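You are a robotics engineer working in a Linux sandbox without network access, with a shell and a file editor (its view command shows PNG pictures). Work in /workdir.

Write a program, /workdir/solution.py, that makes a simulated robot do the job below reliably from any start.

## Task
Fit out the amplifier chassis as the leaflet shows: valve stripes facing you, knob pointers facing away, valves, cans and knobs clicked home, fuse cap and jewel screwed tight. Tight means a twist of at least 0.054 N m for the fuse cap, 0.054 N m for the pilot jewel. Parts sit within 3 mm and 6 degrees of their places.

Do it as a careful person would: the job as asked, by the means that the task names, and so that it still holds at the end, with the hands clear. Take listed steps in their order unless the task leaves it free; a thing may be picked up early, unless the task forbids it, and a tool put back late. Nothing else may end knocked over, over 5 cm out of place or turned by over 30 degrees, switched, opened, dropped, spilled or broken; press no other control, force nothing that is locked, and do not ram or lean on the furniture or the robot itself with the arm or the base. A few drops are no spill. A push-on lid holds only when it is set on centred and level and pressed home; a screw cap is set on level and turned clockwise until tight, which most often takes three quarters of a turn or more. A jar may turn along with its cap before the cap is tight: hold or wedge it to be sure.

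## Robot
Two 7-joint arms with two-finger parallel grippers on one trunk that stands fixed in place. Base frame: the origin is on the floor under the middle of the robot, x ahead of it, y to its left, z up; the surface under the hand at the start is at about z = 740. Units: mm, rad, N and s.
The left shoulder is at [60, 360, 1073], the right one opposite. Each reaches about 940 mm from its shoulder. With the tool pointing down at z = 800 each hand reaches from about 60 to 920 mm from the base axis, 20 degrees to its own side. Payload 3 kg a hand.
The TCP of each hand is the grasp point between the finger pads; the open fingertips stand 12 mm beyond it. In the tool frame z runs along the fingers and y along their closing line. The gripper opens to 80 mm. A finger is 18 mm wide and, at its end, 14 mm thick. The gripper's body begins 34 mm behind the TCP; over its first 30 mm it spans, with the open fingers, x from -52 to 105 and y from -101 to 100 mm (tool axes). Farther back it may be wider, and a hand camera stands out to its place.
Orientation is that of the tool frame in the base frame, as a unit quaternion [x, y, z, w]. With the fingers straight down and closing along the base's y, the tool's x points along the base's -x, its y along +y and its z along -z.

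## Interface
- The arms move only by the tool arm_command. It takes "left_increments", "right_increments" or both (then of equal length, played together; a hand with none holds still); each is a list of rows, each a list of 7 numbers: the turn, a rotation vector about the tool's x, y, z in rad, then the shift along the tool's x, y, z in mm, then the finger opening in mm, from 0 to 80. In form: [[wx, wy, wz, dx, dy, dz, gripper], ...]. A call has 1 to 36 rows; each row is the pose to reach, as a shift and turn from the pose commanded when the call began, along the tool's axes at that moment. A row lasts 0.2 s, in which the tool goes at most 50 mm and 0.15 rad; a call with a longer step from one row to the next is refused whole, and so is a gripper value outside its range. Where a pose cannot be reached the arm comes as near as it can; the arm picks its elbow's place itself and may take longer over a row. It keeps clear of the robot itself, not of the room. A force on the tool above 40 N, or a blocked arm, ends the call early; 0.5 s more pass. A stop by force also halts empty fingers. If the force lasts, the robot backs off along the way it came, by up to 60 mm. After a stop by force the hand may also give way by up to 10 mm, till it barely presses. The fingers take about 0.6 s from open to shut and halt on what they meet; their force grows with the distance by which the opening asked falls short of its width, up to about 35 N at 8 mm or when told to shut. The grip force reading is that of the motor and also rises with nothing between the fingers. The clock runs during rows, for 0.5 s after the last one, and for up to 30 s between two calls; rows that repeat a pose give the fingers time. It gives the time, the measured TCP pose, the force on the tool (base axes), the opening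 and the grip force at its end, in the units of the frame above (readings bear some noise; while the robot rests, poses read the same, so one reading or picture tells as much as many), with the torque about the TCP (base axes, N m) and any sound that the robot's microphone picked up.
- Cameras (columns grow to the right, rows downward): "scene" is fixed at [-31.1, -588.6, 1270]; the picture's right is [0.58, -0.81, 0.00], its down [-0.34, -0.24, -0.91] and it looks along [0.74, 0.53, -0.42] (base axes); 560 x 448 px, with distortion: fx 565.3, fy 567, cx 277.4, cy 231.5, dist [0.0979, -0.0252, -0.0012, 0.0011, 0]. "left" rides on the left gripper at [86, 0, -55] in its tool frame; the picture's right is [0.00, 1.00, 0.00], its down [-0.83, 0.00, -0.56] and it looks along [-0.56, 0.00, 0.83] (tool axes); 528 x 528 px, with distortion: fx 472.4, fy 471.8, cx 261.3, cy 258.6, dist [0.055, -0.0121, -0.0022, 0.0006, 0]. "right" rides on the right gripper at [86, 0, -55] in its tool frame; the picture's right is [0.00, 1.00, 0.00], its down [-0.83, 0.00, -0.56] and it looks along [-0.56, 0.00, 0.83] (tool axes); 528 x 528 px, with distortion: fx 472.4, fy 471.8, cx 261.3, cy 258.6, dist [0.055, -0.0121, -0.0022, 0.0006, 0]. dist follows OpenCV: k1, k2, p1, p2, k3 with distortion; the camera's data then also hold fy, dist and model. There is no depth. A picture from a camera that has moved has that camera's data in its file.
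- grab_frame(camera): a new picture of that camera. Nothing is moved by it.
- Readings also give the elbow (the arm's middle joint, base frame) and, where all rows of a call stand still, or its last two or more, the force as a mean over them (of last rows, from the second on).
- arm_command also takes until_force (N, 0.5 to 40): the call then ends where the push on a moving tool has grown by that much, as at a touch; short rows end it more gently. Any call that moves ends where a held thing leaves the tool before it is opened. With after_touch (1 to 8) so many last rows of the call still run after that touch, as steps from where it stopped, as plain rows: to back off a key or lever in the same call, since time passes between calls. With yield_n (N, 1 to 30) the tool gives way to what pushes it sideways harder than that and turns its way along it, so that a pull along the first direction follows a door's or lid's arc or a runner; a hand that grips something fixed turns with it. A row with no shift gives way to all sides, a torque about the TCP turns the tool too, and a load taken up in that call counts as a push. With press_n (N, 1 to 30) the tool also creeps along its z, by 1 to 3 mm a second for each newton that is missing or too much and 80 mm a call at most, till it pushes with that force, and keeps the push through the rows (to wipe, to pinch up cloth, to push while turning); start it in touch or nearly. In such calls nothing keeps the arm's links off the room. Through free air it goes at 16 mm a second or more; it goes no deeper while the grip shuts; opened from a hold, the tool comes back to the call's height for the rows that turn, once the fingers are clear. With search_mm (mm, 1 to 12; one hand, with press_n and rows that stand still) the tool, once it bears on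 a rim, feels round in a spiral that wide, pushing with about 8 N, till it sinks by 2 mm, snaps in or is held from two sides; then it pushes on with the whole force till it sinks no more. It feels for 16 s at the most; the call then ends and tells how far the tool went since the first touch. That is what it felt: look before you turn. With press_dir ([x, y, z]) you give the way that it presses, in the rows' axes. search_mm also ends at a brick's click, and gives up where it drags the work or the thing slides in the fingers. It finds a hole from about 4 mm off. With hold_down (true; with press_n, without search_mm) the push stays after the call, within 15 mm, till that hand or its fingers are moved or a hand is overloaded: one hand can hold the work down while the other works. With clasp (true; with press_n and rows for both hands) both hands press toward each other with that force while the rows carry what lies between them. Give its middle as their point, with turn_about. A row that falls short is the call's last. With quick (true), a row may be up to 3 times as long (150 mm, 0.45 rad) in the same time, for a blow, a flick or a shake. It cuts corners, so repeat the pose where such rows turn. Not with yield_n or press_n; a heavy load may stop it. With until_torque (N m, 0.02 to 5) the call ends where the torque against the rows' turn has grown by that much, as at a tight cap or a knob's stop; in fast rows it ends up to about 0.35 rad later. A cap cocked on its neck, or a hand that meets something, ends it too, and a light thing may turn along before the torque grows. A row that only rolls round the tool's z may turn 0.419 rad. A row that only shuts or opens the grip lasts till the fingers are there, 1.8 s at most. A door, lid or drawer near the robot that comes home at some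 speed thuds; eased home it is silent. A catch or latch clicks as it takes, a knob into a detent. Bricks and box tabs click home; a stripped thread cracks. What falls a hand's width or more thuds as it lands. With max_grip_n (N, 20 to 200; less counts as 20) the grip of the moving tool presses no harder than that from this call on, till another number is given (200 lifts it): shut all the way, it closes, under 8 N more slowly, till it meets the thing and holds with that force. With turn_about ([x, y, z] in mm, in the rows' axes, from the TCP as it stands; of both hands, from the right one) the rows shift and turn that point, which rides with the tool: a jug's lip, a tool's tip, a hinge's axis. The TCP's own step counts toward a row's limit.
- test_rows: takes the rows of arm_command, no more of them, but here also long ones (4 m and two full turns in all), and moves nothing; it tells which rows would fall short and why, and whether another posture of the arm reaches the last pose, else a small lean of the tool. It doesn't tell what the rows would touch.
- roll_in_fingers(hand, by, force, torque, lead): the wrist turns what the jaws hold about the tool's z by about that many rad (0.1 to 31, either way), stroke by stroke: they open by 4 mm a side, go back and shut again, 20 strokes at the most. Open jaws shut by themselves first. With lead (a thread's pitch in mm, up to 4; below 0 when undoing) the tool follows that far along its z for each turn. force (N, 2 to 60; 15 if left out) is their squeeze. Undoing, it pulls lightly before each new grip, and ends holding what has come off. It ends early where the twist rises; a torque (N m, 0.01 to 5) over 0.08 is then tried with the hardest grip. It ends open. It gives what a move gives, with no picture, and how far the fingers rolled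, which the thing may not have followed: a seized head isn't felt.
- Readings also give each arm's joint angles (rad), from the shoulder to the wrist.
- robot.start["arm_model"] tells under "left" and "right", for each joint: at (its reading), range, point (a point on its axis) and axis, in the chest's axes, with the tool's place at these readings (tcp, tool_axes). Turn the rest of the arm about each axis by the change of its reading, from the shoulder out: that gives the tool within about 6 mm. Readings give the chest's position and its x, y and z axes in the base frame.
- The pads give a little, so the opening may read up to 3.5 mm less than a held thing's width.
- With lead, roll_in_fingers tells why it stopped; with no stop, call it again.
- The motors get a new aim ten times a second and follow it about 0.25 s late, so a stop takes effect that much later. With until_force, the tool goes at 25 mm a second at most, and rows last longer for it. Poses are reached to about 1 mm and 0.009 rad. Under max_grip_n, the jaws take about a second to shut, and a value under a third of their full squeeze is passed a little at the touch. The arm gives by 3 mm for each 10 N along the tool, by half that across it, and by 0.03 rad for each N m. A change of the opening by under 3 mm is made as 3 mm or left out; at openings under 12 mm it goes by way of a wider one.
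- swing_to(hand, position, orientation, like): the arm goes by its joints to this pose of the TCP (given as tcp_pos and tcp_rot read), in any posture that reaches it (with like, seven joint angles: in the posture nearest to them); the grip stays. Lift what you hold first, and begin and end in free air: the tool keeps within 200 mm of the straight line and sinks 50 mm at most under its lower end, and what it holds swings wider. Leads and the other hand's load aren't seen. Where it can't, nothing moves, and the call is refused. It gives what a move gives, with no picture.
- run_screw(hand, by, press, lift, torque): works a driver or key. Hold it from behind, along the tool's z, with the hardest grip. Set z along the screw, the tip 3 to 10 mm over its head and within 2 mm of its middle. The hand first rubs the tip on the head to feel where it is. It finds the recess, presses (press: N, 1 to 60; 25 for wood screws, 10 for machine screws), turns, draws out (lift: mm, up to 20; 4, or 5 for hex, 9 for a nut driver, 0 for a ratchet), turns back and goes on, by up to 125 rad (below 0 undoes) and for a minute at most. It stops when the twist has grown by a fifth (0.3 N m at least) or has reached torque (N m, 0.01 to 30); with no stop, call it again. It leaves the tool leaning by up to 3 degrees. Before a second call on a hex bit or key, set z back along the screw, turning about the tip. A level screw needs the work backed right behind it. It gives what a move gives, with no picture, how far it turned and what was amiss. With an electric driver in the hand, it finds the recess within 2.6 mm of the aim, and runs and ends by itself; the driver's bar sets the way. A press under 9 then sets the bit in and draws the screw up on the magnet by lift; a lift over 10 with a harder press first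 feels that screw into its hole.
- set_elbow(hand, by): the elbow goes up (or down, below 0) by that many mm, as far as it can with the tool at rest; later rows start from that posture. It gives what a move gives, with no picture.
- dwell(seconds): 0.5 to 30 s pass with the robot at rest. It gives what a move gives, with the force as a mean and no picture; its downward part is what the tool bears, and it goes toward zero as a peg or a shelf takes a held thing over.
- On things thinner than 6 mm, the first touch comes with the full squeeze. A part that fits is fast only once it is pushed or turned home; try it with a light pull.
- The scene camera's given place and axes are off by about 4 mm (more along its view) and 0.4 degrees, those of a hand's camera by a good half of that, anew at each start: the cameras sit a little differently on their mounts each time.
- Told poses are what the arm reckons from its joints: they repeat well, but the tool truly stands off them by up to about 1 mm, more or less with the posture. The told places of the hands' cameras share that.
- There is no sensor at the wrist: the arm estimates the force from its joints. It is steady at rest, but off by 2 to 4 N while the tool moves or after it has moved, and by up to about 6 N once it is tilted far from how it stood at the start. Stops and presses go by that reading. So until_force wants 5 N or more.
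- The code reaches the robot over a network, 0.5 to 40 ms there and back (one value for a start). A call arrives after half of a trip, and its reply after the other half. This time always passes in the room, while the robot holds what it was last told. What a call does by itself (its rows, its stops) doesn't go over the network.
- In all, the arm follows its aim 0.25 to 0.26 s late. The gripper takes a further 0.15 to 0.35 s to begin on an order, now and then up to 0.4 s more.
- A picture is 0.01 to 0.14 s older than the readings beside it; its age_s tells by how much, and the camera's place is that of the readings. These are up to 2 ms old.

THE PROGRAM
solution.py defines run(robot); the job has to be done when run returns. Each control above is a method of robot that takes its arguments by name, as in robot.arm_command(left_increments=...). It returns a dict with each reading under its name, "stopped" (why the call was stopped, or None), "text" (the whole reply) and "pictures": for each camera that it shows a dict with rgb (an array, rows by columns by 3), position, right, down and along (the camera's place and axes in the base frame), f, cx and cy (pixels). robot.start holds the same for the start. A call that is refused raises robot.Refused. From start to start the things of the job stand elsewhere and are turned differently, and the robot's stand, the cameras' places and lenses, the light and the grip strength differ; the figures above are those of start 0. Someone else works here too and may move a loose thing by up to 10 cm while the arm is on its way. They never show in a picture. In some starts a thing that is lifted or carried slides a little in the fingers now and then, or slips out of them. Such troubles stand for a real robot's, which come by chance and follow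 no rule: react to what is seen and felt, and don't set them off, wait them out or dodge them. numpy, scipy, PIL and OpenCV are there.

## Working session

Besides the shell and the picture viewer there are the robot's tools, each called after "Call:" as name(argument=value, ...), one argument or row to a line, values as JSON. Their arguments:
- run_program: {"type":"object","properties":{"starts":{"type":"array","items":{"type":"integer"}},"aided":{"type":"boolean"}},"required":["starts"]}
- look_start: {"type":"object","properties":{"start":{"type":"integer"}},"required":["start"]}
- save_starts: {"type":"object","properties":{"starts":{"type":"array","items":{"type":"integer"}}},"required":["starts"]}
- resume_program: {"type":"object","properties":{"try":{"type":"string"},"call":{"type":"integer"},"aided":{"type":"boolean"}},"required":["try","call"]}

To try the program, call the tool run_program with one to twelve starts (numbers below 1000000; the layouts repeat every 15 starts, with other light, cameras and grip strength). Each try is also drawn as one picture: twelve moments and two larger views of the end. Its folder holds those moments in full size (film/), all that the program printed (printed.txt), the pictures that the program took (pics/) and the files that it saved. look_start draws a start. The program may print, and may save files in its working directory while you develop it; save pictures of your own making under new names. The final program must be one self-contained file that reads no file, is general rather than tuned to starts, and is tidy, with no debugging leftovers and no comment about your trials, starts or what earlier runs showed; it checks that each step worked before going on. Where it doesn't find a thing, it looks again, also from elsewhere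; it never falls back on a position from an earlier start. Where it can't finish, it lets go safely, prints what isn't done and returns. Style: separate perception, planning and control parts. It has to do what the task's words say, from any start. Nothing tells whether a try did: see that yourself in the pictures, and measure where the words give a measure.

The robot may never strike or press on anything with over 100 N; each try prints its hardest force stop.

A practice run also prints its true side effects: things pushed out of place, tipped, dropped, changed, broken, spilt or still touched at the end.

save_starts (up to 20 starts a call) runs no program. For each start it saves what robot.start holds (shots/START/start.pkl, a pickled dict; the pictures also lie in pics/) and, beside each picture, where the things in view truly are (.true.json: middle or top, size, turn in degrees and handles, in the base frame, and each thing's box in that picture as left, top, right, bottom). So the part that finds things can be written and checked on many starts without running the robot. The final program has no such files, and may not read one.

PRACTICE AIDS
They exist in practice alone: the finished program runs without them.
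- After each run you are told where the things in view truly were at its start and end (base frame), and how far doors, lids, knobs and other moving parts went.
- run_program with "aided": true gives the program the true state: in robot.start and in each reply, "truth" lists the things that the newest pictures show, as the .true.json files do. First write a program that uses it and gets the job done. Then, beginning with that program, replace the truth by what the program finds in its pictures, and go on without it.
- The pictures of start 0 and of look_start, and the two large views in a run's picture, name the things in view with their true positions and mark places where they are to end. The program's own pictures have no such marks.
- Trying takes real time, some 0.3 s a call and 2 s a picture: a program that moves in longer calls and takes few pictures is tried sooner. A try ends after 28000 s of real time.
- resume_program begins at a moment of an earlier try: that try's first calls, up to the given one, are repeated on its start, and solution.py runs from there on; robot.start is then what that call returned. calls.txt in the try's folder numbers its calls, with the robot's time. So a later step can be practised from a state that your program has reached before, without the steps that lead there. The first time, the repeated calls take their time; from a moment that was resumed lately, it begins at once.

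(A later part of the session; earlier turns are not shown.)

Call:
run_program(
  starts=[0,1,2,4,5,6,7,9,10,14],
  aided=true,
)

```text
start 0: the program ran to its end; ended at 934 s after 566 calls; force stops 0; side effects: none; picture: runs/016_start0/film.png
truly, at the start (base frame, mm): amplifier chassis middle [648.0, 25.0, 811.0], turned -90.0 degrees; mains fuse middle [681.0, -220.0, 768.0], turned -90.0 degrees; power valve middle [694.0, 439.0, 756.0], turned 82.0 degrees; power valve middle [802.0, 375.0, 768.0], turned 30.0 degrees; power valve middle [499.0, 173.0, 768.0], turned -144.0 degrees; power valve middle [764.0, 280.0, 807.0], turned -96.0 degrees; preamp valve middle [487.0, 116.0, 768.0], turned 78.0 degrees; preamp valve middle [837.0, 275.0, 767.0], turned -66.0 degrees; rectifier valve middle [673.0, 310.0, 769.0], turned -58.0 degrees; screening can middle [786.0, -259.0, 772.0], turned 56.0 degrees; screening can middle [772.0, -370.0, 769.0], turned -90.0 degrees; pointer knob middle [482.0, -277.0, 761.0], turned 154.0 degrees; pointer knob middle [616.0, -246.0, 761.0], turned 145.0 degrees; pointer knob middle [465.0, -117.0, 751.0], turned 86.0 degrees; pointer knob middle [653.0, -319.0, 761.0], turned 179.0 degrees; fuse cap middle [646.0, -196.0, 764.0], turned 97.0 degrees
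truly, at the end (base frame, mm): amplifier chassis middle [648.0, 25.0, 811.0], turned -90.0 degrees; mains fuse middle [640.0, -124.0, 820.0], turned 94.0 degrees; power valve middle [694.0, 439.0, 756.0], turned 82.0 degrees; power valve middle [802.0, 375.0, 768.0], turned 30.0 degrees; power valve middle [499.0, 173.0, 768.0], turned -144.0 degrees; power valve middle [764.0, 280.0, 807.0], turned -96.0 degrees; preamp valve middle [487.0, 116.0, 768.0], turned 78.0 degrees; rectifier valve middle [673.0, 310.0, 769.0], turned -58.0 degrees; screening can middle [786.0, -259.0, 772.0], turned 56.0 degrees; screening can middle [772.0, -370.0, 769.0], turned -90.0 degrees; pointer knob middle [482.0, -277.0, 761.0], turned 154.0 degrees; pointer knob middle [616.0, -246.0, 761.0], turned 145.0 degrees; pointer knob middle [465.0, -117.0, 751.0], turned 86.0 degrees; pointer knob middle [653.0, -319.0, 761.0], turned 179.0 degrees; fuse cap middle [551.0, -235.0, 762.0], turned -179.0 degrees; pilot jewel middle [717.0, -371.0, 750.0], turned 2.0 degrees
GAVE UP fuse cap at (-10, -150)

start 1: the program ran to its end; ended at 617 s after 302 calls; force stops 0; side effects: none; picture: runs/016_start1/film.png
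truly, at the start (base frame, mm): amplifier chassis middle [502.0, -21.0, 811.0], turned -91.0 degrees; mains fuse middle [531.0, -266.0, 768.0], turned -91.0 degrees; power valve middle [359.0, 15.0, 768.0], turned 180.0 degrees; power valve middle [384.0, 181.0, 768.0], turned 3.0 degrees; power valve middle [627.0, 268.0, 768.0], turned 65.0 degrees; power valve middle [622.0, 232.0, 807.0], turned -98.0 degrees; preamp valve middle [731.0, 296.0, 768.0], turned 30.0 degrees; preamp valve middle [550.0, 233.0, 793.0], turned -79.0 degrees; rectifier valve middle [604.0, 377.0, 756.0], turned 88.0 degrees; screening can middle [590.0, -279.0, 772.0], turned -100.0 degrees; screening can middle [337.0, -287.0, 772.0], turned 19.0 degrees; pointer knob middle [574.0, -373.0, 761.0], turned -10.0 degrees; pointer knob middle [355.0, -361.0, 761.0], turned 105.0 degrees; pointer knob middle [332.0, -412.0, 749.0], turned -91.0 degrees; pointer knob middle [701.0, -372.0, 761.0], turned 157.0 degrees; fuse cap middle [473.0, -284.0, 764.0], turned -1.0 degrees
truly, at the end (base frame, mm): amplifier chassis middle [502.0, -21.0, 811.0], turned -91.0 degrees; mains fuse middle [491.0, -170.0, 820.0], turned -50.0 degrees; power valve middle [359.0, 15.0, 768.0], turned 180.0 degrees; power valve middle [384.0, 181.0, 768.0], turned 3.0 degrees; power valve middle [627.0, 268.0, 768.0], turned 65.0 degrees; power valve middle [622.0, 232.0, 807.0], turned -98.0 degrees; preamp valve middle [731.0, 296.0, 768.0], turned 30.0 degrees; preamp valve middle [550.0, 233.0, 793.0], turned -79.0 degrees; rectifier valve middle [604.0, 377.0, 756.0], turned 88.0 degrees; screening can middle [590.0, -279.0, 772.0], turned -100.0 degrees; screening can middle [337.0, -287.0,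 772.0], turned 19.0 degrees; pointer knob middle [574.0, -373.0, 761.0], turned -10.0 degrees; pointer knob middle [434.0, 135.0, 815.0], turned -93.0 degrees; pointer knob middle [332.0, -412.0, 749.0], turned -91.0 degrees; pointer knob middle [701.0, -372.0, 761.0], turned 157.0 degrees; fuse cap middle [473.0, -285.0, 764.0], turned 0.0 degrees

start 2: the program ran to its end; ended at 770 s after 438 calls; force stops 0; side effects: none; picture: runs/016_start2/film.png
truly, at the start (base frame, mm): amplifier chassis middle [598.0, 75.0, 811.0], turned -90.0 degrees; mains fuse middle [631.0, -170.0, 768.0], turned -90.0 degrees; power valve middle [464.0, 99.0, 768.0], turned -32.0 degrees; power valve middle [603.0, 395.0, 768.0], turned 163.0 degrees; power valve middle [709.0, 363.0, 768.0], turned -81.0 degrees; power valve middle [707.0, 292.0, 768.0], turned -112.0 degrees; preamp valve middle [438.0, 301.0, 768.0], turned -11.0 degrees; preamp valve middle [783.0, 335.0, 768.0], turned -6.0 degrees; rectifier valve middle [458.0, 415.0, 768.0], turned 19.0 degrees; screening can middle [749.0, -179.0, 772.0], turned 38.0 degrees; screening can middle [583.0, -321.0, 768.0], turned -64.0 degrees; pointer knob middle [409.0, -46.0, 751.0], turned -95.0 degrees; pointer knob middle [510.0, -207.0, 761.0], turned -146.0 degrees; pointer knob middle [550.0, -264.0, 761.0], turned -169.0 degrees; pointer knob middle [491.0, -272.0, 761.0], turned -159.0 degrees; fuse cap middle [652.0, -316.0, 752.0], turned 179.0 degrees
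truly, at the end (base frame, mm): amplifier chassis middle [598.0, 75.0, 811.0], turned -90.0 degrees; mains fuse middle [568.0, -143.0, 755.0], turned 109.0 degrees; power valve middle [464.0, 99.0, 768.0], turned -32.0 degrees; power valve middle [603.0, 395.0, 768.0], turned 163.0 degrees; power valve middle [709.0, 363.0, 768.0], turned -81.0 degrees; power valve middle [707.0, 292.0, 768.0], turned -112.0 degrees; preamp valve middle [438.0, 301.0, 768.0], turned -11.0 degrees; preamp valve middle [783.0, 335.0, 768.0], turned -6.0 degrees; rectifier valve middle [458.0, 415.0, 768.0], turned 19.0 degrees; screening can middle [749.0, -179.0, 772.0], turned 38.0 degrees; screening can middle [583.0, -321.0, 768.0], turned -64.0 degrees; pointer knob middle [409.0, -46.0, 751.0], turned -95.0 degrees; pointer knob middle [510.0, -207.0, 761.0], turned -146.0 degrees; pointer knob middle [550.0, -264.0, 761.0], turned -169.0 degrees; pointer knob middle [491.0, -272.0, 761.0], turned -159.0 degrees; fuse cap middle [590.0, -75.0, 828.0], turned -144.0 degrees

start 4: the program ran to its end; ended at 939 s after 416 calls; force stops 3, the hardest at 40 N; side effects: none; picture: runs/016_start4/film.png
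truly, at the start (base frame, mm): amplifier chassis middle [610.0, 36.0, 811.0], turned -92.0 degrees; mains fuse middle [634.0, -210.0, 768.0], turned -92.0 degrees; power valve middle [744.0, 353.0, 768.0], turned -46.0 degrees; power valve middle [404.0, 311.0, 756.0], turned -140.0 degrees; power valve middle [528.0, 539.0, 756.0], turned 80.0 degrees; power valve middle [789.0, 300.0, 768.0], turned 139.0 degrees; preamp valve middle [430.0, 219.0, 762.0], turned 79.0 degrees; preamp valve middle [663.0, 290.0, 793.0], turned -80.0 degrees; rectifier valve middle [441.0, 252.0, 766.0], turned 112.0 degrees; screening can middle [746.0, -233.0, 772.0], turned 116.0 degrees; screening can middle [708.0, -391.0, 761.0], turned -105.0 degrees; pointer knob middle [441.0, -299.0, 761.0], turned -18.0 degrees; pointer knob middle [650.0, -382.0, 751.0], turned -7.0 degrees; pointer knob middle [569.0, -311.0, 761.0], turned 151.0 degrees; pointer knob middle [462.0, -201.0, 761.0], turned 90.0 degrees; fuse cap middle [472.0, -69.0, 764.0], turned 78.0 degrees
truly, at the end (base frame, mm): amplifier chassis middle [610.0, 36.0, 811.0], turned -92.0 degrees; mains fuse middle [597.0, -114.0, 820.0], turned 128.0 degrees; power valve middle [744.0, 353.0, 768.0], turned -46.0 degrees; power valve middle [404.0, 311.0, 756.0], turned -140.0 degrees; power valve middle [528.0, 539.0, 756.0], turned 80.0 degrees; power valve middle [789.0, 300.0, 768.0], turned 139.0 degrees; preamp valve middle [430.0, 219.0, 762.0], turned 79.0 degrees; preamp valve middle [663.0, 290.0, 793.0], turned -80.0 degrees; rectifier valve middle [441.0, 252.0, 766.0], turned 112.0 degrees; screening can middle [746.0, -233.0, 772.0], turned 116.0 degrees; screening can middle [708.0, -391.0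, 761.0], turned -105.0 degrees; pointer knob middle [573.0, -240.0, 761.0], turned 119.0 degrees; pointer knob middle [622.0, -372.0, 751.0], turned 166.0 degrees; pointer knob middle [566.0, -316.0, 761.0], turned 151.0 degrees; pointer knob middle [458.0, -192.0, 761.0], turned 88.0 degrees; fuse cap middle [472.0, -69.0, 764.0], turned 78.0 degrees
GAVE UP pointer knob at (-72, 155)

start 5: the program ran to its end; ended at 937 s after 423 calls; force stops 0; side effects: none; picture: runs/016_start5/film.png
truly, at the start (base frame, mm): amplifier chassis middle [548.0, 125.0, 811.0], turned -90.0 degrees; mains fuse middle [581.0, -120.0, 768.0], turned -90.0 degrees; power valve middle [402.0, 450.0, 768.0], turned -36.0 degrees; power valve middle [625.0, 489.0, 768.0], turned 179.0 degrees; power valve middle [536.0, 568.0, 756.0], turned -10.0 degrees; power valve middle [744.0, 406.0, 768.0], turned 64.0 degrees; preamp valve middle [471.0, 501.0, 767.0], turned -177.0 degrees; preamp valve middle [592.0, 380.0, 793.0], turned -78.0 degrees; rectifier valve middle [401.0, 336.0, 768.0], turned 123.0 degrees; screening can middle [751.0, -150.0, 772.0], turned 136.0 degrees; screening can middle [410.0, -52.0, 772.0], turned -132.0 degrees; pointer knob middle [410.0, -270.0, 749.0], turned -126.0 degrees; pointer knob middle [510.0, -159.0, 761.0], turned -107.0 degrees; pointer knob middle [726.0, -228.0, 761.0], turned 4.0 degrees; pointer knob middle [362.0, -193.0, 749.0], turned -107.0 degrees; fuse cap middle [521.0, -237.0, 764.0], turned 66.0 degrees
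truly, at the end (base frame, mm): amplifier chassis middle [548.0, 125.0, 811.0], turned -90.0 degrees; mains fuse middle [595.0, -115.0, 755.0], turned -149.0 degrees; power valve middle [402.0, 450.0, 768.0], turned -36.0 degrees; power valve middle [625.0, 489.0, 768.0], turned 179.0 degrees; power valve middle [536.0, 568.0, 756.0], turned -10.0 degrees; power valve middle [744.0, 406.0, 768.0], turned 64.0 degrees; preamp valve middle [471.0, 501.0, 767.0], turned -177.0 degrees; preamp valve middle [592.0, 380.0, 793.0], turned -78.0 degrees; rectifier valve middle [401.0, 336.0, 768.0], turned 123.0 degrees; screening can middle [751.0, -150.0, 772.0], turned 136.0 degrees; screening can middle [410.0, -52.0, 772.0], turned -132.0 degrees; pointer knob middle [410.0, -270.0, 749.0], turned -126.0 degrees; pointer knob middle [510.0, -159.0, 761.0], turned -107.0 degrees; pointer knob middle [726.0, -228.0, 761.0], turned 4.0 degrees; pointer knob middle [362.0, -193.0, 749.0], turned -107.0 degrees; fuse cap middle [446.0, -193.0, 762.0], turned -150.0 degrees
GAVE UP mains fuse at (-10, -150)
GAVE UP fuse cap at (-10, -150)

start 6: the program ran to its end; ended at 920 s after 490 calls; force stops 1, the hardest at 40 N; side effects: none; picture: runs/016_start6/film.png
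truly, at the start (base frame, mm): amplifier chassis middle [548.0, 25.0, 811.0], turned -90.0 degrees; mains fuse middle [581.0, -220.0, 768.0], turned -90.0 degrees; power valve middle [396.0, 194.0, 768.0], turned -1.0 degrees; power valve middle [559.0, 454.0, 756.0], turned -85.0 degrees; power valve middle [664.0, 280.0, 807.0], turned -96.0 degrees; preamp valve middle [369.0, 49.0, 764.0], turned 136.0 degrees; preamp valve middle [717.0, 274.0, 768.0], turned -154.0 degrees; rectifier valve middle [652.0, 398.0, 768.0], turned 172.0 degrees; screening can middle [697.0, -219.0, 772.0], turned -3.0 degrees; screening can middle [492.0, -384.0, 765.0], turned -63.0 degrees; pointer knob middle [430.0, -272.0, 761.0], turned -92.0 degrees; pointer knob middle [418.0, -324.0, 761.0], turned 98.0 degrees; pointer knob middle [591.0, -313.0, 761.0], turned 122.0 degrees; pointer knob middle [365.0, -2.0, 754.0], turned 162.0 degrees; fuse cap middle [393.0, -150.0, 764.0], turned -156.0 degrees; pilot jewel middle [640.0, -395.0, 750.0], turned -78.0 degrees
truly, at the end (base frame, mm): amplifier chassis middle [548.0, 25.0, 811.0], turned -90.0 degrees; power valve middle [396.0, 194.0, 768.0], turned -1.0 degrees; power valve middle [559.0, 454.0, 756.0], turned -85.0 degrees; power valve middle [664.0, 280.0, 807.0], turned -96.0 degrees; preamp valve middle [369.0, 49.0, 764.0], turned 136.0 degrees; preamp valve middle [717.0, 274.0, 768.0], turned -154.0 degrees; rectifier valve middle [652.0, 398.0, 768.0], turned 172.0 degrees; screening can middle [697.0, -219.0, 772.0], turned -3.0 degrees; screening can middle [492.0, -384.0, 765.0], turned -63.0 degrees; pointer knob middle [491.0, -255.0, 761.0], turned 150.0 degrees; pointer knob middle [418.0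, -324.0, 761.0], turned 98.0 degrees; pointer knob middle [591.0, -313.0, 761.0], turned 122.0 degrees; pointer knob middle [365.0, -2.0, 754.0], turned 162.0 degrees; fuse cap middle [393.0, -150.0, 764.0], turned -156.0 degrees; pilot jewel middle [640.0, -395.0, 750.0], turned -78.0 degrees; plectrum tin middle [428.0, -430.0, 748.0], turned -84.0 degrees
GAVE UP pointer knob at (-72, 155)

start 7: the program ran to its end; ended at 975 s after 299 calls; force stops 0; side effects: none; picture: runs/016_start7/film.png
truly, at the start (base frame, mm): amplifier chassis middle [598.0, 75.0, 811.0], turned -90.0 degrees; mains fuse middle [631.0, -170.0, 768.0], turned -90.0 degrees; power valve middle [464.0, 117.0, 768.0], turned -33.0 degrees; power valve middle [449.0, 260.0, 768.0], turned -57.0 degrees; power valve middle [707.0, 401.0, 768.0], turned 137.0 degrees; power valve middle [751.0, 329.0, 768.0], turned 153.0 degrees; preamp valve middle [599.0, 521.0, 756.0], turned -114.0 degrees; preamp valve middle [677.0, 300.0, 768.0], turned 73.0 degrees; rectifier valve middle [532.0, 350.0, 768.0], turned 173.0 degrees; screening can middle [794.0, -201.0, 772.0], turned 35.0 degrees; screening can middle [555.0, -183.0, 772.0], turned -39.0 degrees; pointer knob middle [620.0, -257.0, 761.0], turned -88.0 degrees; pointer knob middle [733.0, -318.0, 754.0], turned -133.0 degrees; pointer knob middle [451.0, -155.0, 761.0], turned 23.0 degrees; pointer knob middle [675.0, -225.0, 761.0], turned -65.0 degrees; fuse cap middle [548.0, -288.0, 764.0], turned 11.0 degrees
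truly, at the end (base frame, mm): amplifier chassis middle [598.0, 75.0, 811.0], turned -90.0 degrees; mains fuse middle [613.0, -177.0, 755.0], turned 180.0 degrees; power valve middle [464.0, 117.0, 768.0], turned -33.0 degrees; power valve middle [449.0, 260.0, 768.0], turned -57.0 degrees; power valve middle [707.0, 401.0, 768.0], turned 137.0 degrees; power valve middle [751.0, 329.0, 768.0], turned 153.0 degrees; preamp valve middle [599.0, 521.0, 756.0], turned -114.0 degrees; preamp valve middle [677.0, 300.0, 768.0], turned 73.0 degrees; rectifier valve middle [532.0, 350.0, 768.0], turned 173.0 degrees; screening can middle [794.0, -201.0, 772.0], turned 35.0 degrees; screening can middle [555.0, -183.0, 772.0], turned -39.0 degrees; pointer knob middle [620.0, -257.0, 761.0], turned -88.0 degrees; pointer knob middle [733.0, -318.0, 754.0], turned -133.0 degrees; pointer knob middle [451.0, -155.0, 761.0], turned 23.0 degrees; pointer knob middle [675.0, -225.0, 761.0], turned -65.0 degrees; fuse cap middle [541.0, -265.0, 764.0], turned 119.0 degrees
GAVE UP mains fuse at (-10, -150)
GAVE UP fuse cap at (-10, -150)

start 9: the program ran to its end; ended at 917 s after 621 calls; force stops 0; side effects: none; picture: runs/016_start9/film.png
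truly, at the start (base frame, mm): amplifier chassis middle [548.0, 175.0, 811.0], turned -90.0 degrees; mains fuse middle [581.0, -70.0, 768.0], turned -90.0 degrees; power valve middle [406.0, 251.0, 768.0], turned -32.0 degrees; power valve middle [391.0, 380.0, 768.0], turned -105.0 degrees; power valve middle [605.0, 593.0, 756.0], turned 64.0 degrees; power valve middle [714.0, 429.0, 768.0], turned -137.0 degrees; preamp valve middle [704.0, 581.0, 756.0], turned -75.0 degrees; preamp valve middle [633.0, 413.0, 767.0], turned 4.0 degrees; rectifier valve middle [515.0, 463.0, 768.0], turned -91.0 degrees; screening can middle [724.0, -116.0, 772.0], turned -67.0 degrees; screening can middle [405.0, -6.0, 772.0], turned 107.0 degrees; pointer knob middle [365.0, -142.0, 754.0], turned -16.0 degrees; pointer knob middle [364.0, 74.0, 749.0], turned 68.0 degrees; pointer knob middle [528.0, -191.0, 761.0], turned -51.0 degrees; pointer knob middle [610.0, -219.0, 749.0], turned 31.0 degrees; fuse cap middle [545.0, -101.0, 764.0], turned 21.0 degrees
truly, at the end (base frame, mm): amplifier chassis middle [548.0, 175.0, 811.0], turned -90.0 degrees; power valve middle [406.0, 251.0, 768.0], turned -32.0 degrees; power valve middle [391.0, 380.0, 768.0], turned -105.0 degrees; power valve middle [605.0, 593.0, 756.0], turned 64.0 degrees; power valve middle [714.0, 429.0, 768.0], turned -137.0 degrees; preamp valve middle [704.0, 581.0, 756.0], turned -75.0 degrees; preamp valve middle [633.0, 413.0, 767.0], turned 4.0 degrees; rectifier valve middle [515.0, 463.0, 768.0], turned -91.0 degrees; screening can middle [724.0, -116.0, 772.0], turned -67.0 degrees; screening can middle [405.0, -6.0, 772.0], turned 107.0 degrees; pointer knob middle [365.0, -142.0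, 754.0], turned -16.0 degrees; pointer knob middle [364.0, 74.0, 749.0], turned 68.0 degrees; pointer knob middle [528.0, -191.0, 761.0], turned -51.0 degrees; pointer knob middle [610.0, -219.0, 749.0], turned 31.0 degrees; fuse cap middle [771.0, 495.0, 764.0], turned 140.0 degrees; pilot jewel middle [497.0, -142.0, 762.0], turned -168.0 degrees
GAVE UP fuse cap at (-10, -150)

start 10: the program ran to its end; ended at 661 s after 383 calls; force stops 0; side effects: none; picture: runs/016_start10/film.png
truly, at the start (base frame, mm): amplifier chassis middle [549.0, 138.0, 811.0], turned -91.0 degrees; mains fuse middle [580.0, -107.0, 768.0], turned -91.0 degrees; power valve middle [708.0, 445.0, 768.0], turned 2.0 degrees; power valve middle [393.0, 349.0, 768.0], turned 92.0 degrees; power valve middle [520.0, 357.0, 768.0], turned -82.0 degrees; power valve middle [743.0, 390.0, 768.0], turned 163.0 degrees; preamp valve middle [492.0, 439.0, 768.0], turned 76.0 degrees; preamp valve middle [596.0, 393.0, 793.0], turned -79.0 degrees; rectifier valve middle [421.0, 613.0, 756.0], turned -106.0 degrees; screening can middle [685.0, -131.0, 772.0], turned -162.0 degrees; screening can middle [412.0, -238.0, 772.0], turned -94.0 degrees; pointer knob middle [515.0, -160.0, 761.0], turned -105.0 degrees; pointer knob middle [389.0, 136.0, 761.0], turned 110.0 degrees; pointer knob middle [414.0, 187.0, 761.0], turned 10.0 degrees; pointer knob middle [403.0, 4.0, 761.0], turned 97.0 degrees; fuse cap middle [466.0, -161.0, 764.0], turned 83.0 degrees
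truly, at the end (base frame, mm): amplifier chassis middle [549.0, 138.0, 811.0], turned -91.0 degrees; power valve middle [708.0, 445.0, 768.0], turned 2.0 degrees; power valve middle [393.0, 349.0, 768.0], turned 92.0 degrees; power valve middle [520.0, 357.0, 768.0], turned -82.0 degrees; power valve middle [743.0, 390.0, 768.0], turned 163.0 degrees; preamp valve middle [492.0, 439.0, 768.0], turned 76.0 degrees; preamp valve middle [596.0, 393.0, 793.0], turned -79.0 degrees; rectifier valve middle [421.0, 613.0, 756.0], turned -106.0 degrees; screening can middle [412.0, -238.0, 772.0], turned -94.0 degrees; pointer knob middle [515.0, -160.0, 761.0], turned -105.0 degrees; pointer knob middle [389.0, 136.0, 761.0], turned 110.0 degrees; pointer knob middle [414.0, 187.0, 761.0], turned 10.0 degrees; pointer knob middle [403.0, 4.0, 761.0], turned 97.0 degrees; fuse cap middle [540.0, -12.0, 828.0], turned -106.0 degrees; pilot jewel middle [576.0, -253.0, 750.0], turned 135.0 degrees; mailer left front ear middle [416.0, -500.0, 741.0], turned to -0.0 degrees (shut 90.0, open 0.0)
truly, parts that move: mailer left front ear turns from 90 (shut) to 0 (open) degrees: -0 at the start, -0 to -0 on the way, -0 at the end

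start 14: the program ran to its end; ended at 924 s after 420 calls; force stops 5, the hardest at 40 N; side effects: none; picture: runs/016_start14/film.png
truly, at the start (base frame, mm): amplifier chassis middle [498.0, -25.0, 811.0], turned -90.0 degrees; mains fuse middle [531.0, -270.0, 768.0], turned -90.0 degrees; power valve middle [349.0, -79.0, 768.0], turned -65.0 degrees; power valve middle [409.0, 428.0, 756.0], turned 138.0 degrees; power valve middle [347.0, 321.0, 768.0], turned -70.0 degrees; power valve middle [681.0, 269.0, 768.0], turned 22.0 degrees; preamp valve middle [619.0, 321.0, 767.0], turned -18.0 degrees; preamp valve middle [542.0, 230.0, 793.0], turned -78.0 degrees; rectifier valve middle [336.0, 43.0, 768.0], turned -83.0 degrees; screening can middle [620.0, -300.0, 772.0], turned -153.0 degrees; screening can middle [633.0, -442.0, 760.0], turned -93.0 degrees; pointer knob middle [523.0, -308.0, 761.0], turned -41.0 degrees; pointer knob middle [663.0, -374.0, 761.0], turned -108.0 degrees; pointer knob middle [405.0, -387.0, 761.0], turned 85.0 degrees; pointer knob middle [315.0, -397.0, 754.0], turned -122.0 degrees; fuse cap middle [373.0, -230.0, 764.0], turned -3.0 degrees
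truly, at the end (base frame, mm): amplifier chassis middle [498.0, -25.0, 811.0], turned -90.0 degrees; mains fuse middle [490.0, -175.0, 820.0], turned 0.0 degrees; power valve middle [349.0, -80.0, 768.0], turned -65.0 degrees; power valve middle [409.0, 428.0, 756.0], turned 138.0 degrees; power valve middle [347.0, 321.0, 768.0], turned -70.0 degrees; power valve middle [681.0, 269.0, 768.0], turned 22.0 degrees; preamp valve middle [619.0, 321.0, 767.0], turned -18.0 degrees; preamp valve middle [542.0, 230.0, 793.0], turned -78.0 degrees; rectifier valve middle [336.0, 43.0, 768.0], turned -83.0 degrees; screening can middle [620.0, -300.0, 772.0], turned -153.0 degrees; screening can middle [633.0, -442.0, 760.0], turned -93.0 degrees; pointer knob middle [508.0, -319.0, 761.0], turned -42.0 degrees; pointer knob middle [688.0, -369.0, 761.0], turned -108.0 degrees; pointer knob middle [405.0, -367.0, 761.0], turned 84.0 degrees; pointer knob middle [321.0, -415.0, 751.0], turned 162.0 degrees; fuse cap middle [373.0, -230.0, 764.0], turned -3.0 degrees
GAVE UP pointer knob at (-72, 155)
```

```bash
cd /workdir/dev; cp -r src tmp/src_016; cat sl.sh; cat lg.sh; ls runs 2>/dev/null; ls ../runs | tail -20; wc src/*.py
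```

```text
# short log of a run: bash sl.sh 012_start103
grep -v "grip \|track\|descent\|take \|pressing\|guest s\|visits\|touch\|pressed 0\|stroke\|heard: snap'\]$\|   mine" /workdir/runs/$1/log.txt | cut -c1-190 | sed 's/np.float64//g'
# log lines of a run between two call numbers: bash lg.sh 012_start103 100 120 [all]
awk -v lo=$2 -v hi=$3 '{n=substr($1,2)+0} n>=lo && n<=hi' /workdir/runs/$1/log.txt | { if [ -z "$4" ]; then grep -v "   mine"; else cat; fi; } | uniq -f2 | sed 's/np.float64//g' | cut -c1-170 | head -${5:-60}
015_start0
015_start1
015_start11
015_start12
015_start13
015_start3
015_start5
015_start6
015_start7
015_start8
016_start0
016_start1
016_start10
016_start14
016_start2
016_start4
016_start5
016_start6
016_start7
016_start9
    18    118    709 src/00_head.py
   203    972   8314 src/10_geometry.py
   165   1246   9029 src/20_model.py
   169   1005   8193 src/30_view.py
   227   1684  12766 src/32_fit.py
   302   2064  16116 src/34_find.py
   128    855   7131 src/36_marks.py
    97    558   4611 src/38_scene.py
   240   1671  13397 src/40_planning.py
   217   1482  11513 src/42_grasps.py
   132   1028   7765 src/44_moves.py
   132    620   6146 src/50_control.py
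   152    873   7761 src/55_bench.py
   259   1434  13575 src/60_skills.py
   114    468   4690 src/70_task.py
  2555  16078 131716 totalcp: cannot create directory 'tmp/src_016': No such file or directory
```

```bash
cd /workdir/dev; cat exp6.py; bash sl.sh 016_start2 | cut -c1-220 | head -120
```

```text
# ---- recovery from a dropped fuse and from upended small parts
def _run(robot):
    bench=Bench(robot); bench.explore(); job=Job(bench); SHOW(bench); rng=np.random.default_rng(int(abs(robot.start['right_tcp_pos'][0])*10))
    scene=job.scene; around=scene.around; scene.around=lambda seat: around(seat)+[s.at(q.pose) for q in SEATS[:9] for s in q.kind.body]
    kind=KNOB if rng.random()<0.55 else CAP; seat=[s for s in SEATS if s.kind is kind][0]; routes=Routes(bench.arms,seat,scene.around(seat))
    inspect,plan=bench.inspect,job.plan_pick; focus=[None]
    parts=[p for p in scene.loose if p.kind is kind]
    def only(part,routes): return plan(part,routes) if part.kind is not kind or length(part.middle-focus[0])<45 else None
    def reversed_(arm,part):
        p=inspect(arm,part); TRUTH(bench,p); p.pose=upended(kind,p.pose); p.marked=False; return p
    let_go=job.hands.let_go
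    def noting(arm,*a):
        p=let_go(arm,*a)
        if p.kind is kind: focus[0]=p.middle
        return p
    job.hands.let_go=noting
    if parts:
        focus[0]=min(parts,key=lambda p:getattr(plan(p,routes),'cost',99)-3*(not stands(p.pose))).middle; job.plan_pick=only; bench.inspect=reversed_; read=Part.read_mark
        for _ in range(10):
            try:
                if job.holder:
                    part=job.holder.part; job.hands.set_down(job.holder,routes.effort); print('LEFT',np.round(axis(part.pose),2).tolist())
                    if axis(part.pose)[2]>0.85: break
                else: job.fetch(routes)
            except Trouble as t: print('trouble',t)
        bench.inspect=inspect
    fr=Routes(bench.arms,SEATS[9],scene.around(SEATS[9]))
    for _ in range(4):
        try:
            if not job.holder: job.fetch(fr)
        except Trouble as t: print('trouble',t)
    if job.holder:
        arm=job.holder; arm.move(shift(*rng.normal(0,14,2)+[0,-8],-15)@arm.pose@turn(Y,-25),10); job.hands.let_go(arm); arm.stay(5); print('DROPPED')
    for s in (SEATS[9],seat):
        if not job.fit(s): GIVE_UP(job,s); job.finish()
    job.finish()
LIMIT=900
[48 80] right chassis [600.2  75.1 805.3] mount [ 84.6   0.8 -54.1]
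[48 80] left chassis [600.1  75.7 805.5] mount [ 85.6  -1.6 -55.7]
[48 80] loose [('screc', 149, -253), ('screc', -17, -396), ('preav', 182, 260), ('preav', -161, 225), ('powev', 109, 288), ('rectv', -141, 340), ('powev', -136, 23), ('powev', 3, 319), ('pow
[53 115] elbow right rise 19 off [-0.11, 0.0, 0.11, 0.0, -0.09, -0.0, 0.06] moved [0.46, 0.26]
[54 115] PICK ('right', 's-3 p-152 r180', (34.3), 'cost 8.0 effort 4.6')
[72 148] LEFT [-0.49, 0.85, -0.21]
[74 152] elbow right rise 21 off [0.08, 0.01, -0.09, -0.0, 0.07, -0.0, -0.04] moved [1.71, 0.23]
[77 157] PICK ('right', 's18 p-75 r-0', (34.3), 'cost 5.8 effort 2.5')
[96 189] LEFT [0.0, 0.34, 0.94]
[100 196] PICK ('right', 's30 p0 r120', (20.0), 'cost 1.6 effort 0.0')
[113 213] DROPPED
[113 213] ===== mains fuse at (-10, -150)
[123 227] elbow right rise 12 off [0.16, -0.01, -0.12, 0.0, -0.08, 0.0, 0.08] moved [1.16, 0.11]
[136 268] PICK None
[136 268] DRAG ('right', array([  64.8, -247.2,  -35. ]), array([  56.6, -272.4,  -35. ]))
[147 298] PICK ('right', 's26 p-75 r-1', (20.0), 'cost 3.1 effort 1.2')
[160 319] elbow right rise 8 off [-0.12, 0.0, 0.12, -0.0, -0.02, -0.03, -0.0] moved [0.51, 0.34]
[177 347] PICK ('right', 's6 p105 r180', (20.0), 'cost 3.1 effort 1.2')
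[203 390] elbow left rise 20 off [0.09, 0.0, -0.1, 0.0, 0.08, -0.0, -0.05] moved [0.67, 0.12]
[235 423] SEATED mains fuse at (-10, -150) agree 0.27 off [ 1.2 -2.   0. ] tilt 0.9 yaw 0.0
[235 423] ===== fuse cap at (-10, -150)
[237 430] elbow left rise 36 off [0.14, -0.0, -0.11, -0.0, -0.06, 0.0, 0.06] moved [0.64, 0.0]
[241 442] elbow right rise 18 off [-0.11, 0.0, 0.12, 0.0, -0.11, -0.0, 0.07] moved [0.91, 0.26]
[242 442] PICK ('right', 's2 p-144 r-120', (34.3), 'cost 7.2 effort 4.6')
[261 474] elbow right rise 12 off [0.11, 0.01, -0.13, -0.0, 0.1, 0.0, -0.06] moved [0.36, 0.27]
[264 478] PICK ('right', 's17 p90 r180', (34.3), 'cost 6.4 effort 4.0')
[267 487] elbow right rise 10 off [-0.04, -0.0, 0.04, -0.0, -0.04, 0.0, 0.03] moved [0.3, 0.19]
[287 515] elbow left rise 13 off [-0.09, 0.01, 0.1, -0.0, -0.08, -0.0, 0.05] moved [1.07, 0.27]
[290 519] PICK ('left', 's18 p-75 r-0', (34.3), 'cost 5.4 effort 2.5')
[310 560] elbow left rise 51 off [0.03, -0.0, -0.03, 0.0, -0.01, -0.0, 0.01] moved [0.41, 0.5]
[314 573] PICK ('left', 's23 p0 r90', (34.3), 'cost 1.3 effort 0.0')
[318 588] elbow left rise 18 off [-0.1, 0.0, 0.11, -0.0, -0.1, 0.0, 0.06] moved [0.57, 0.0]
[436 763] SEATED fuse cap at (-10, -150) agree 0.57 off [-0.1 -0.4 -0.2] tilt 0.5 yaw 0.0
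[438 770] elbow left rise 45 off [0.16, -0.0, -0.13, -0.0, -0.07, 0.0, 0.07] moved [0.36, 0.16]
[438 770] real 1478 cpu 116 peak MB 348
```

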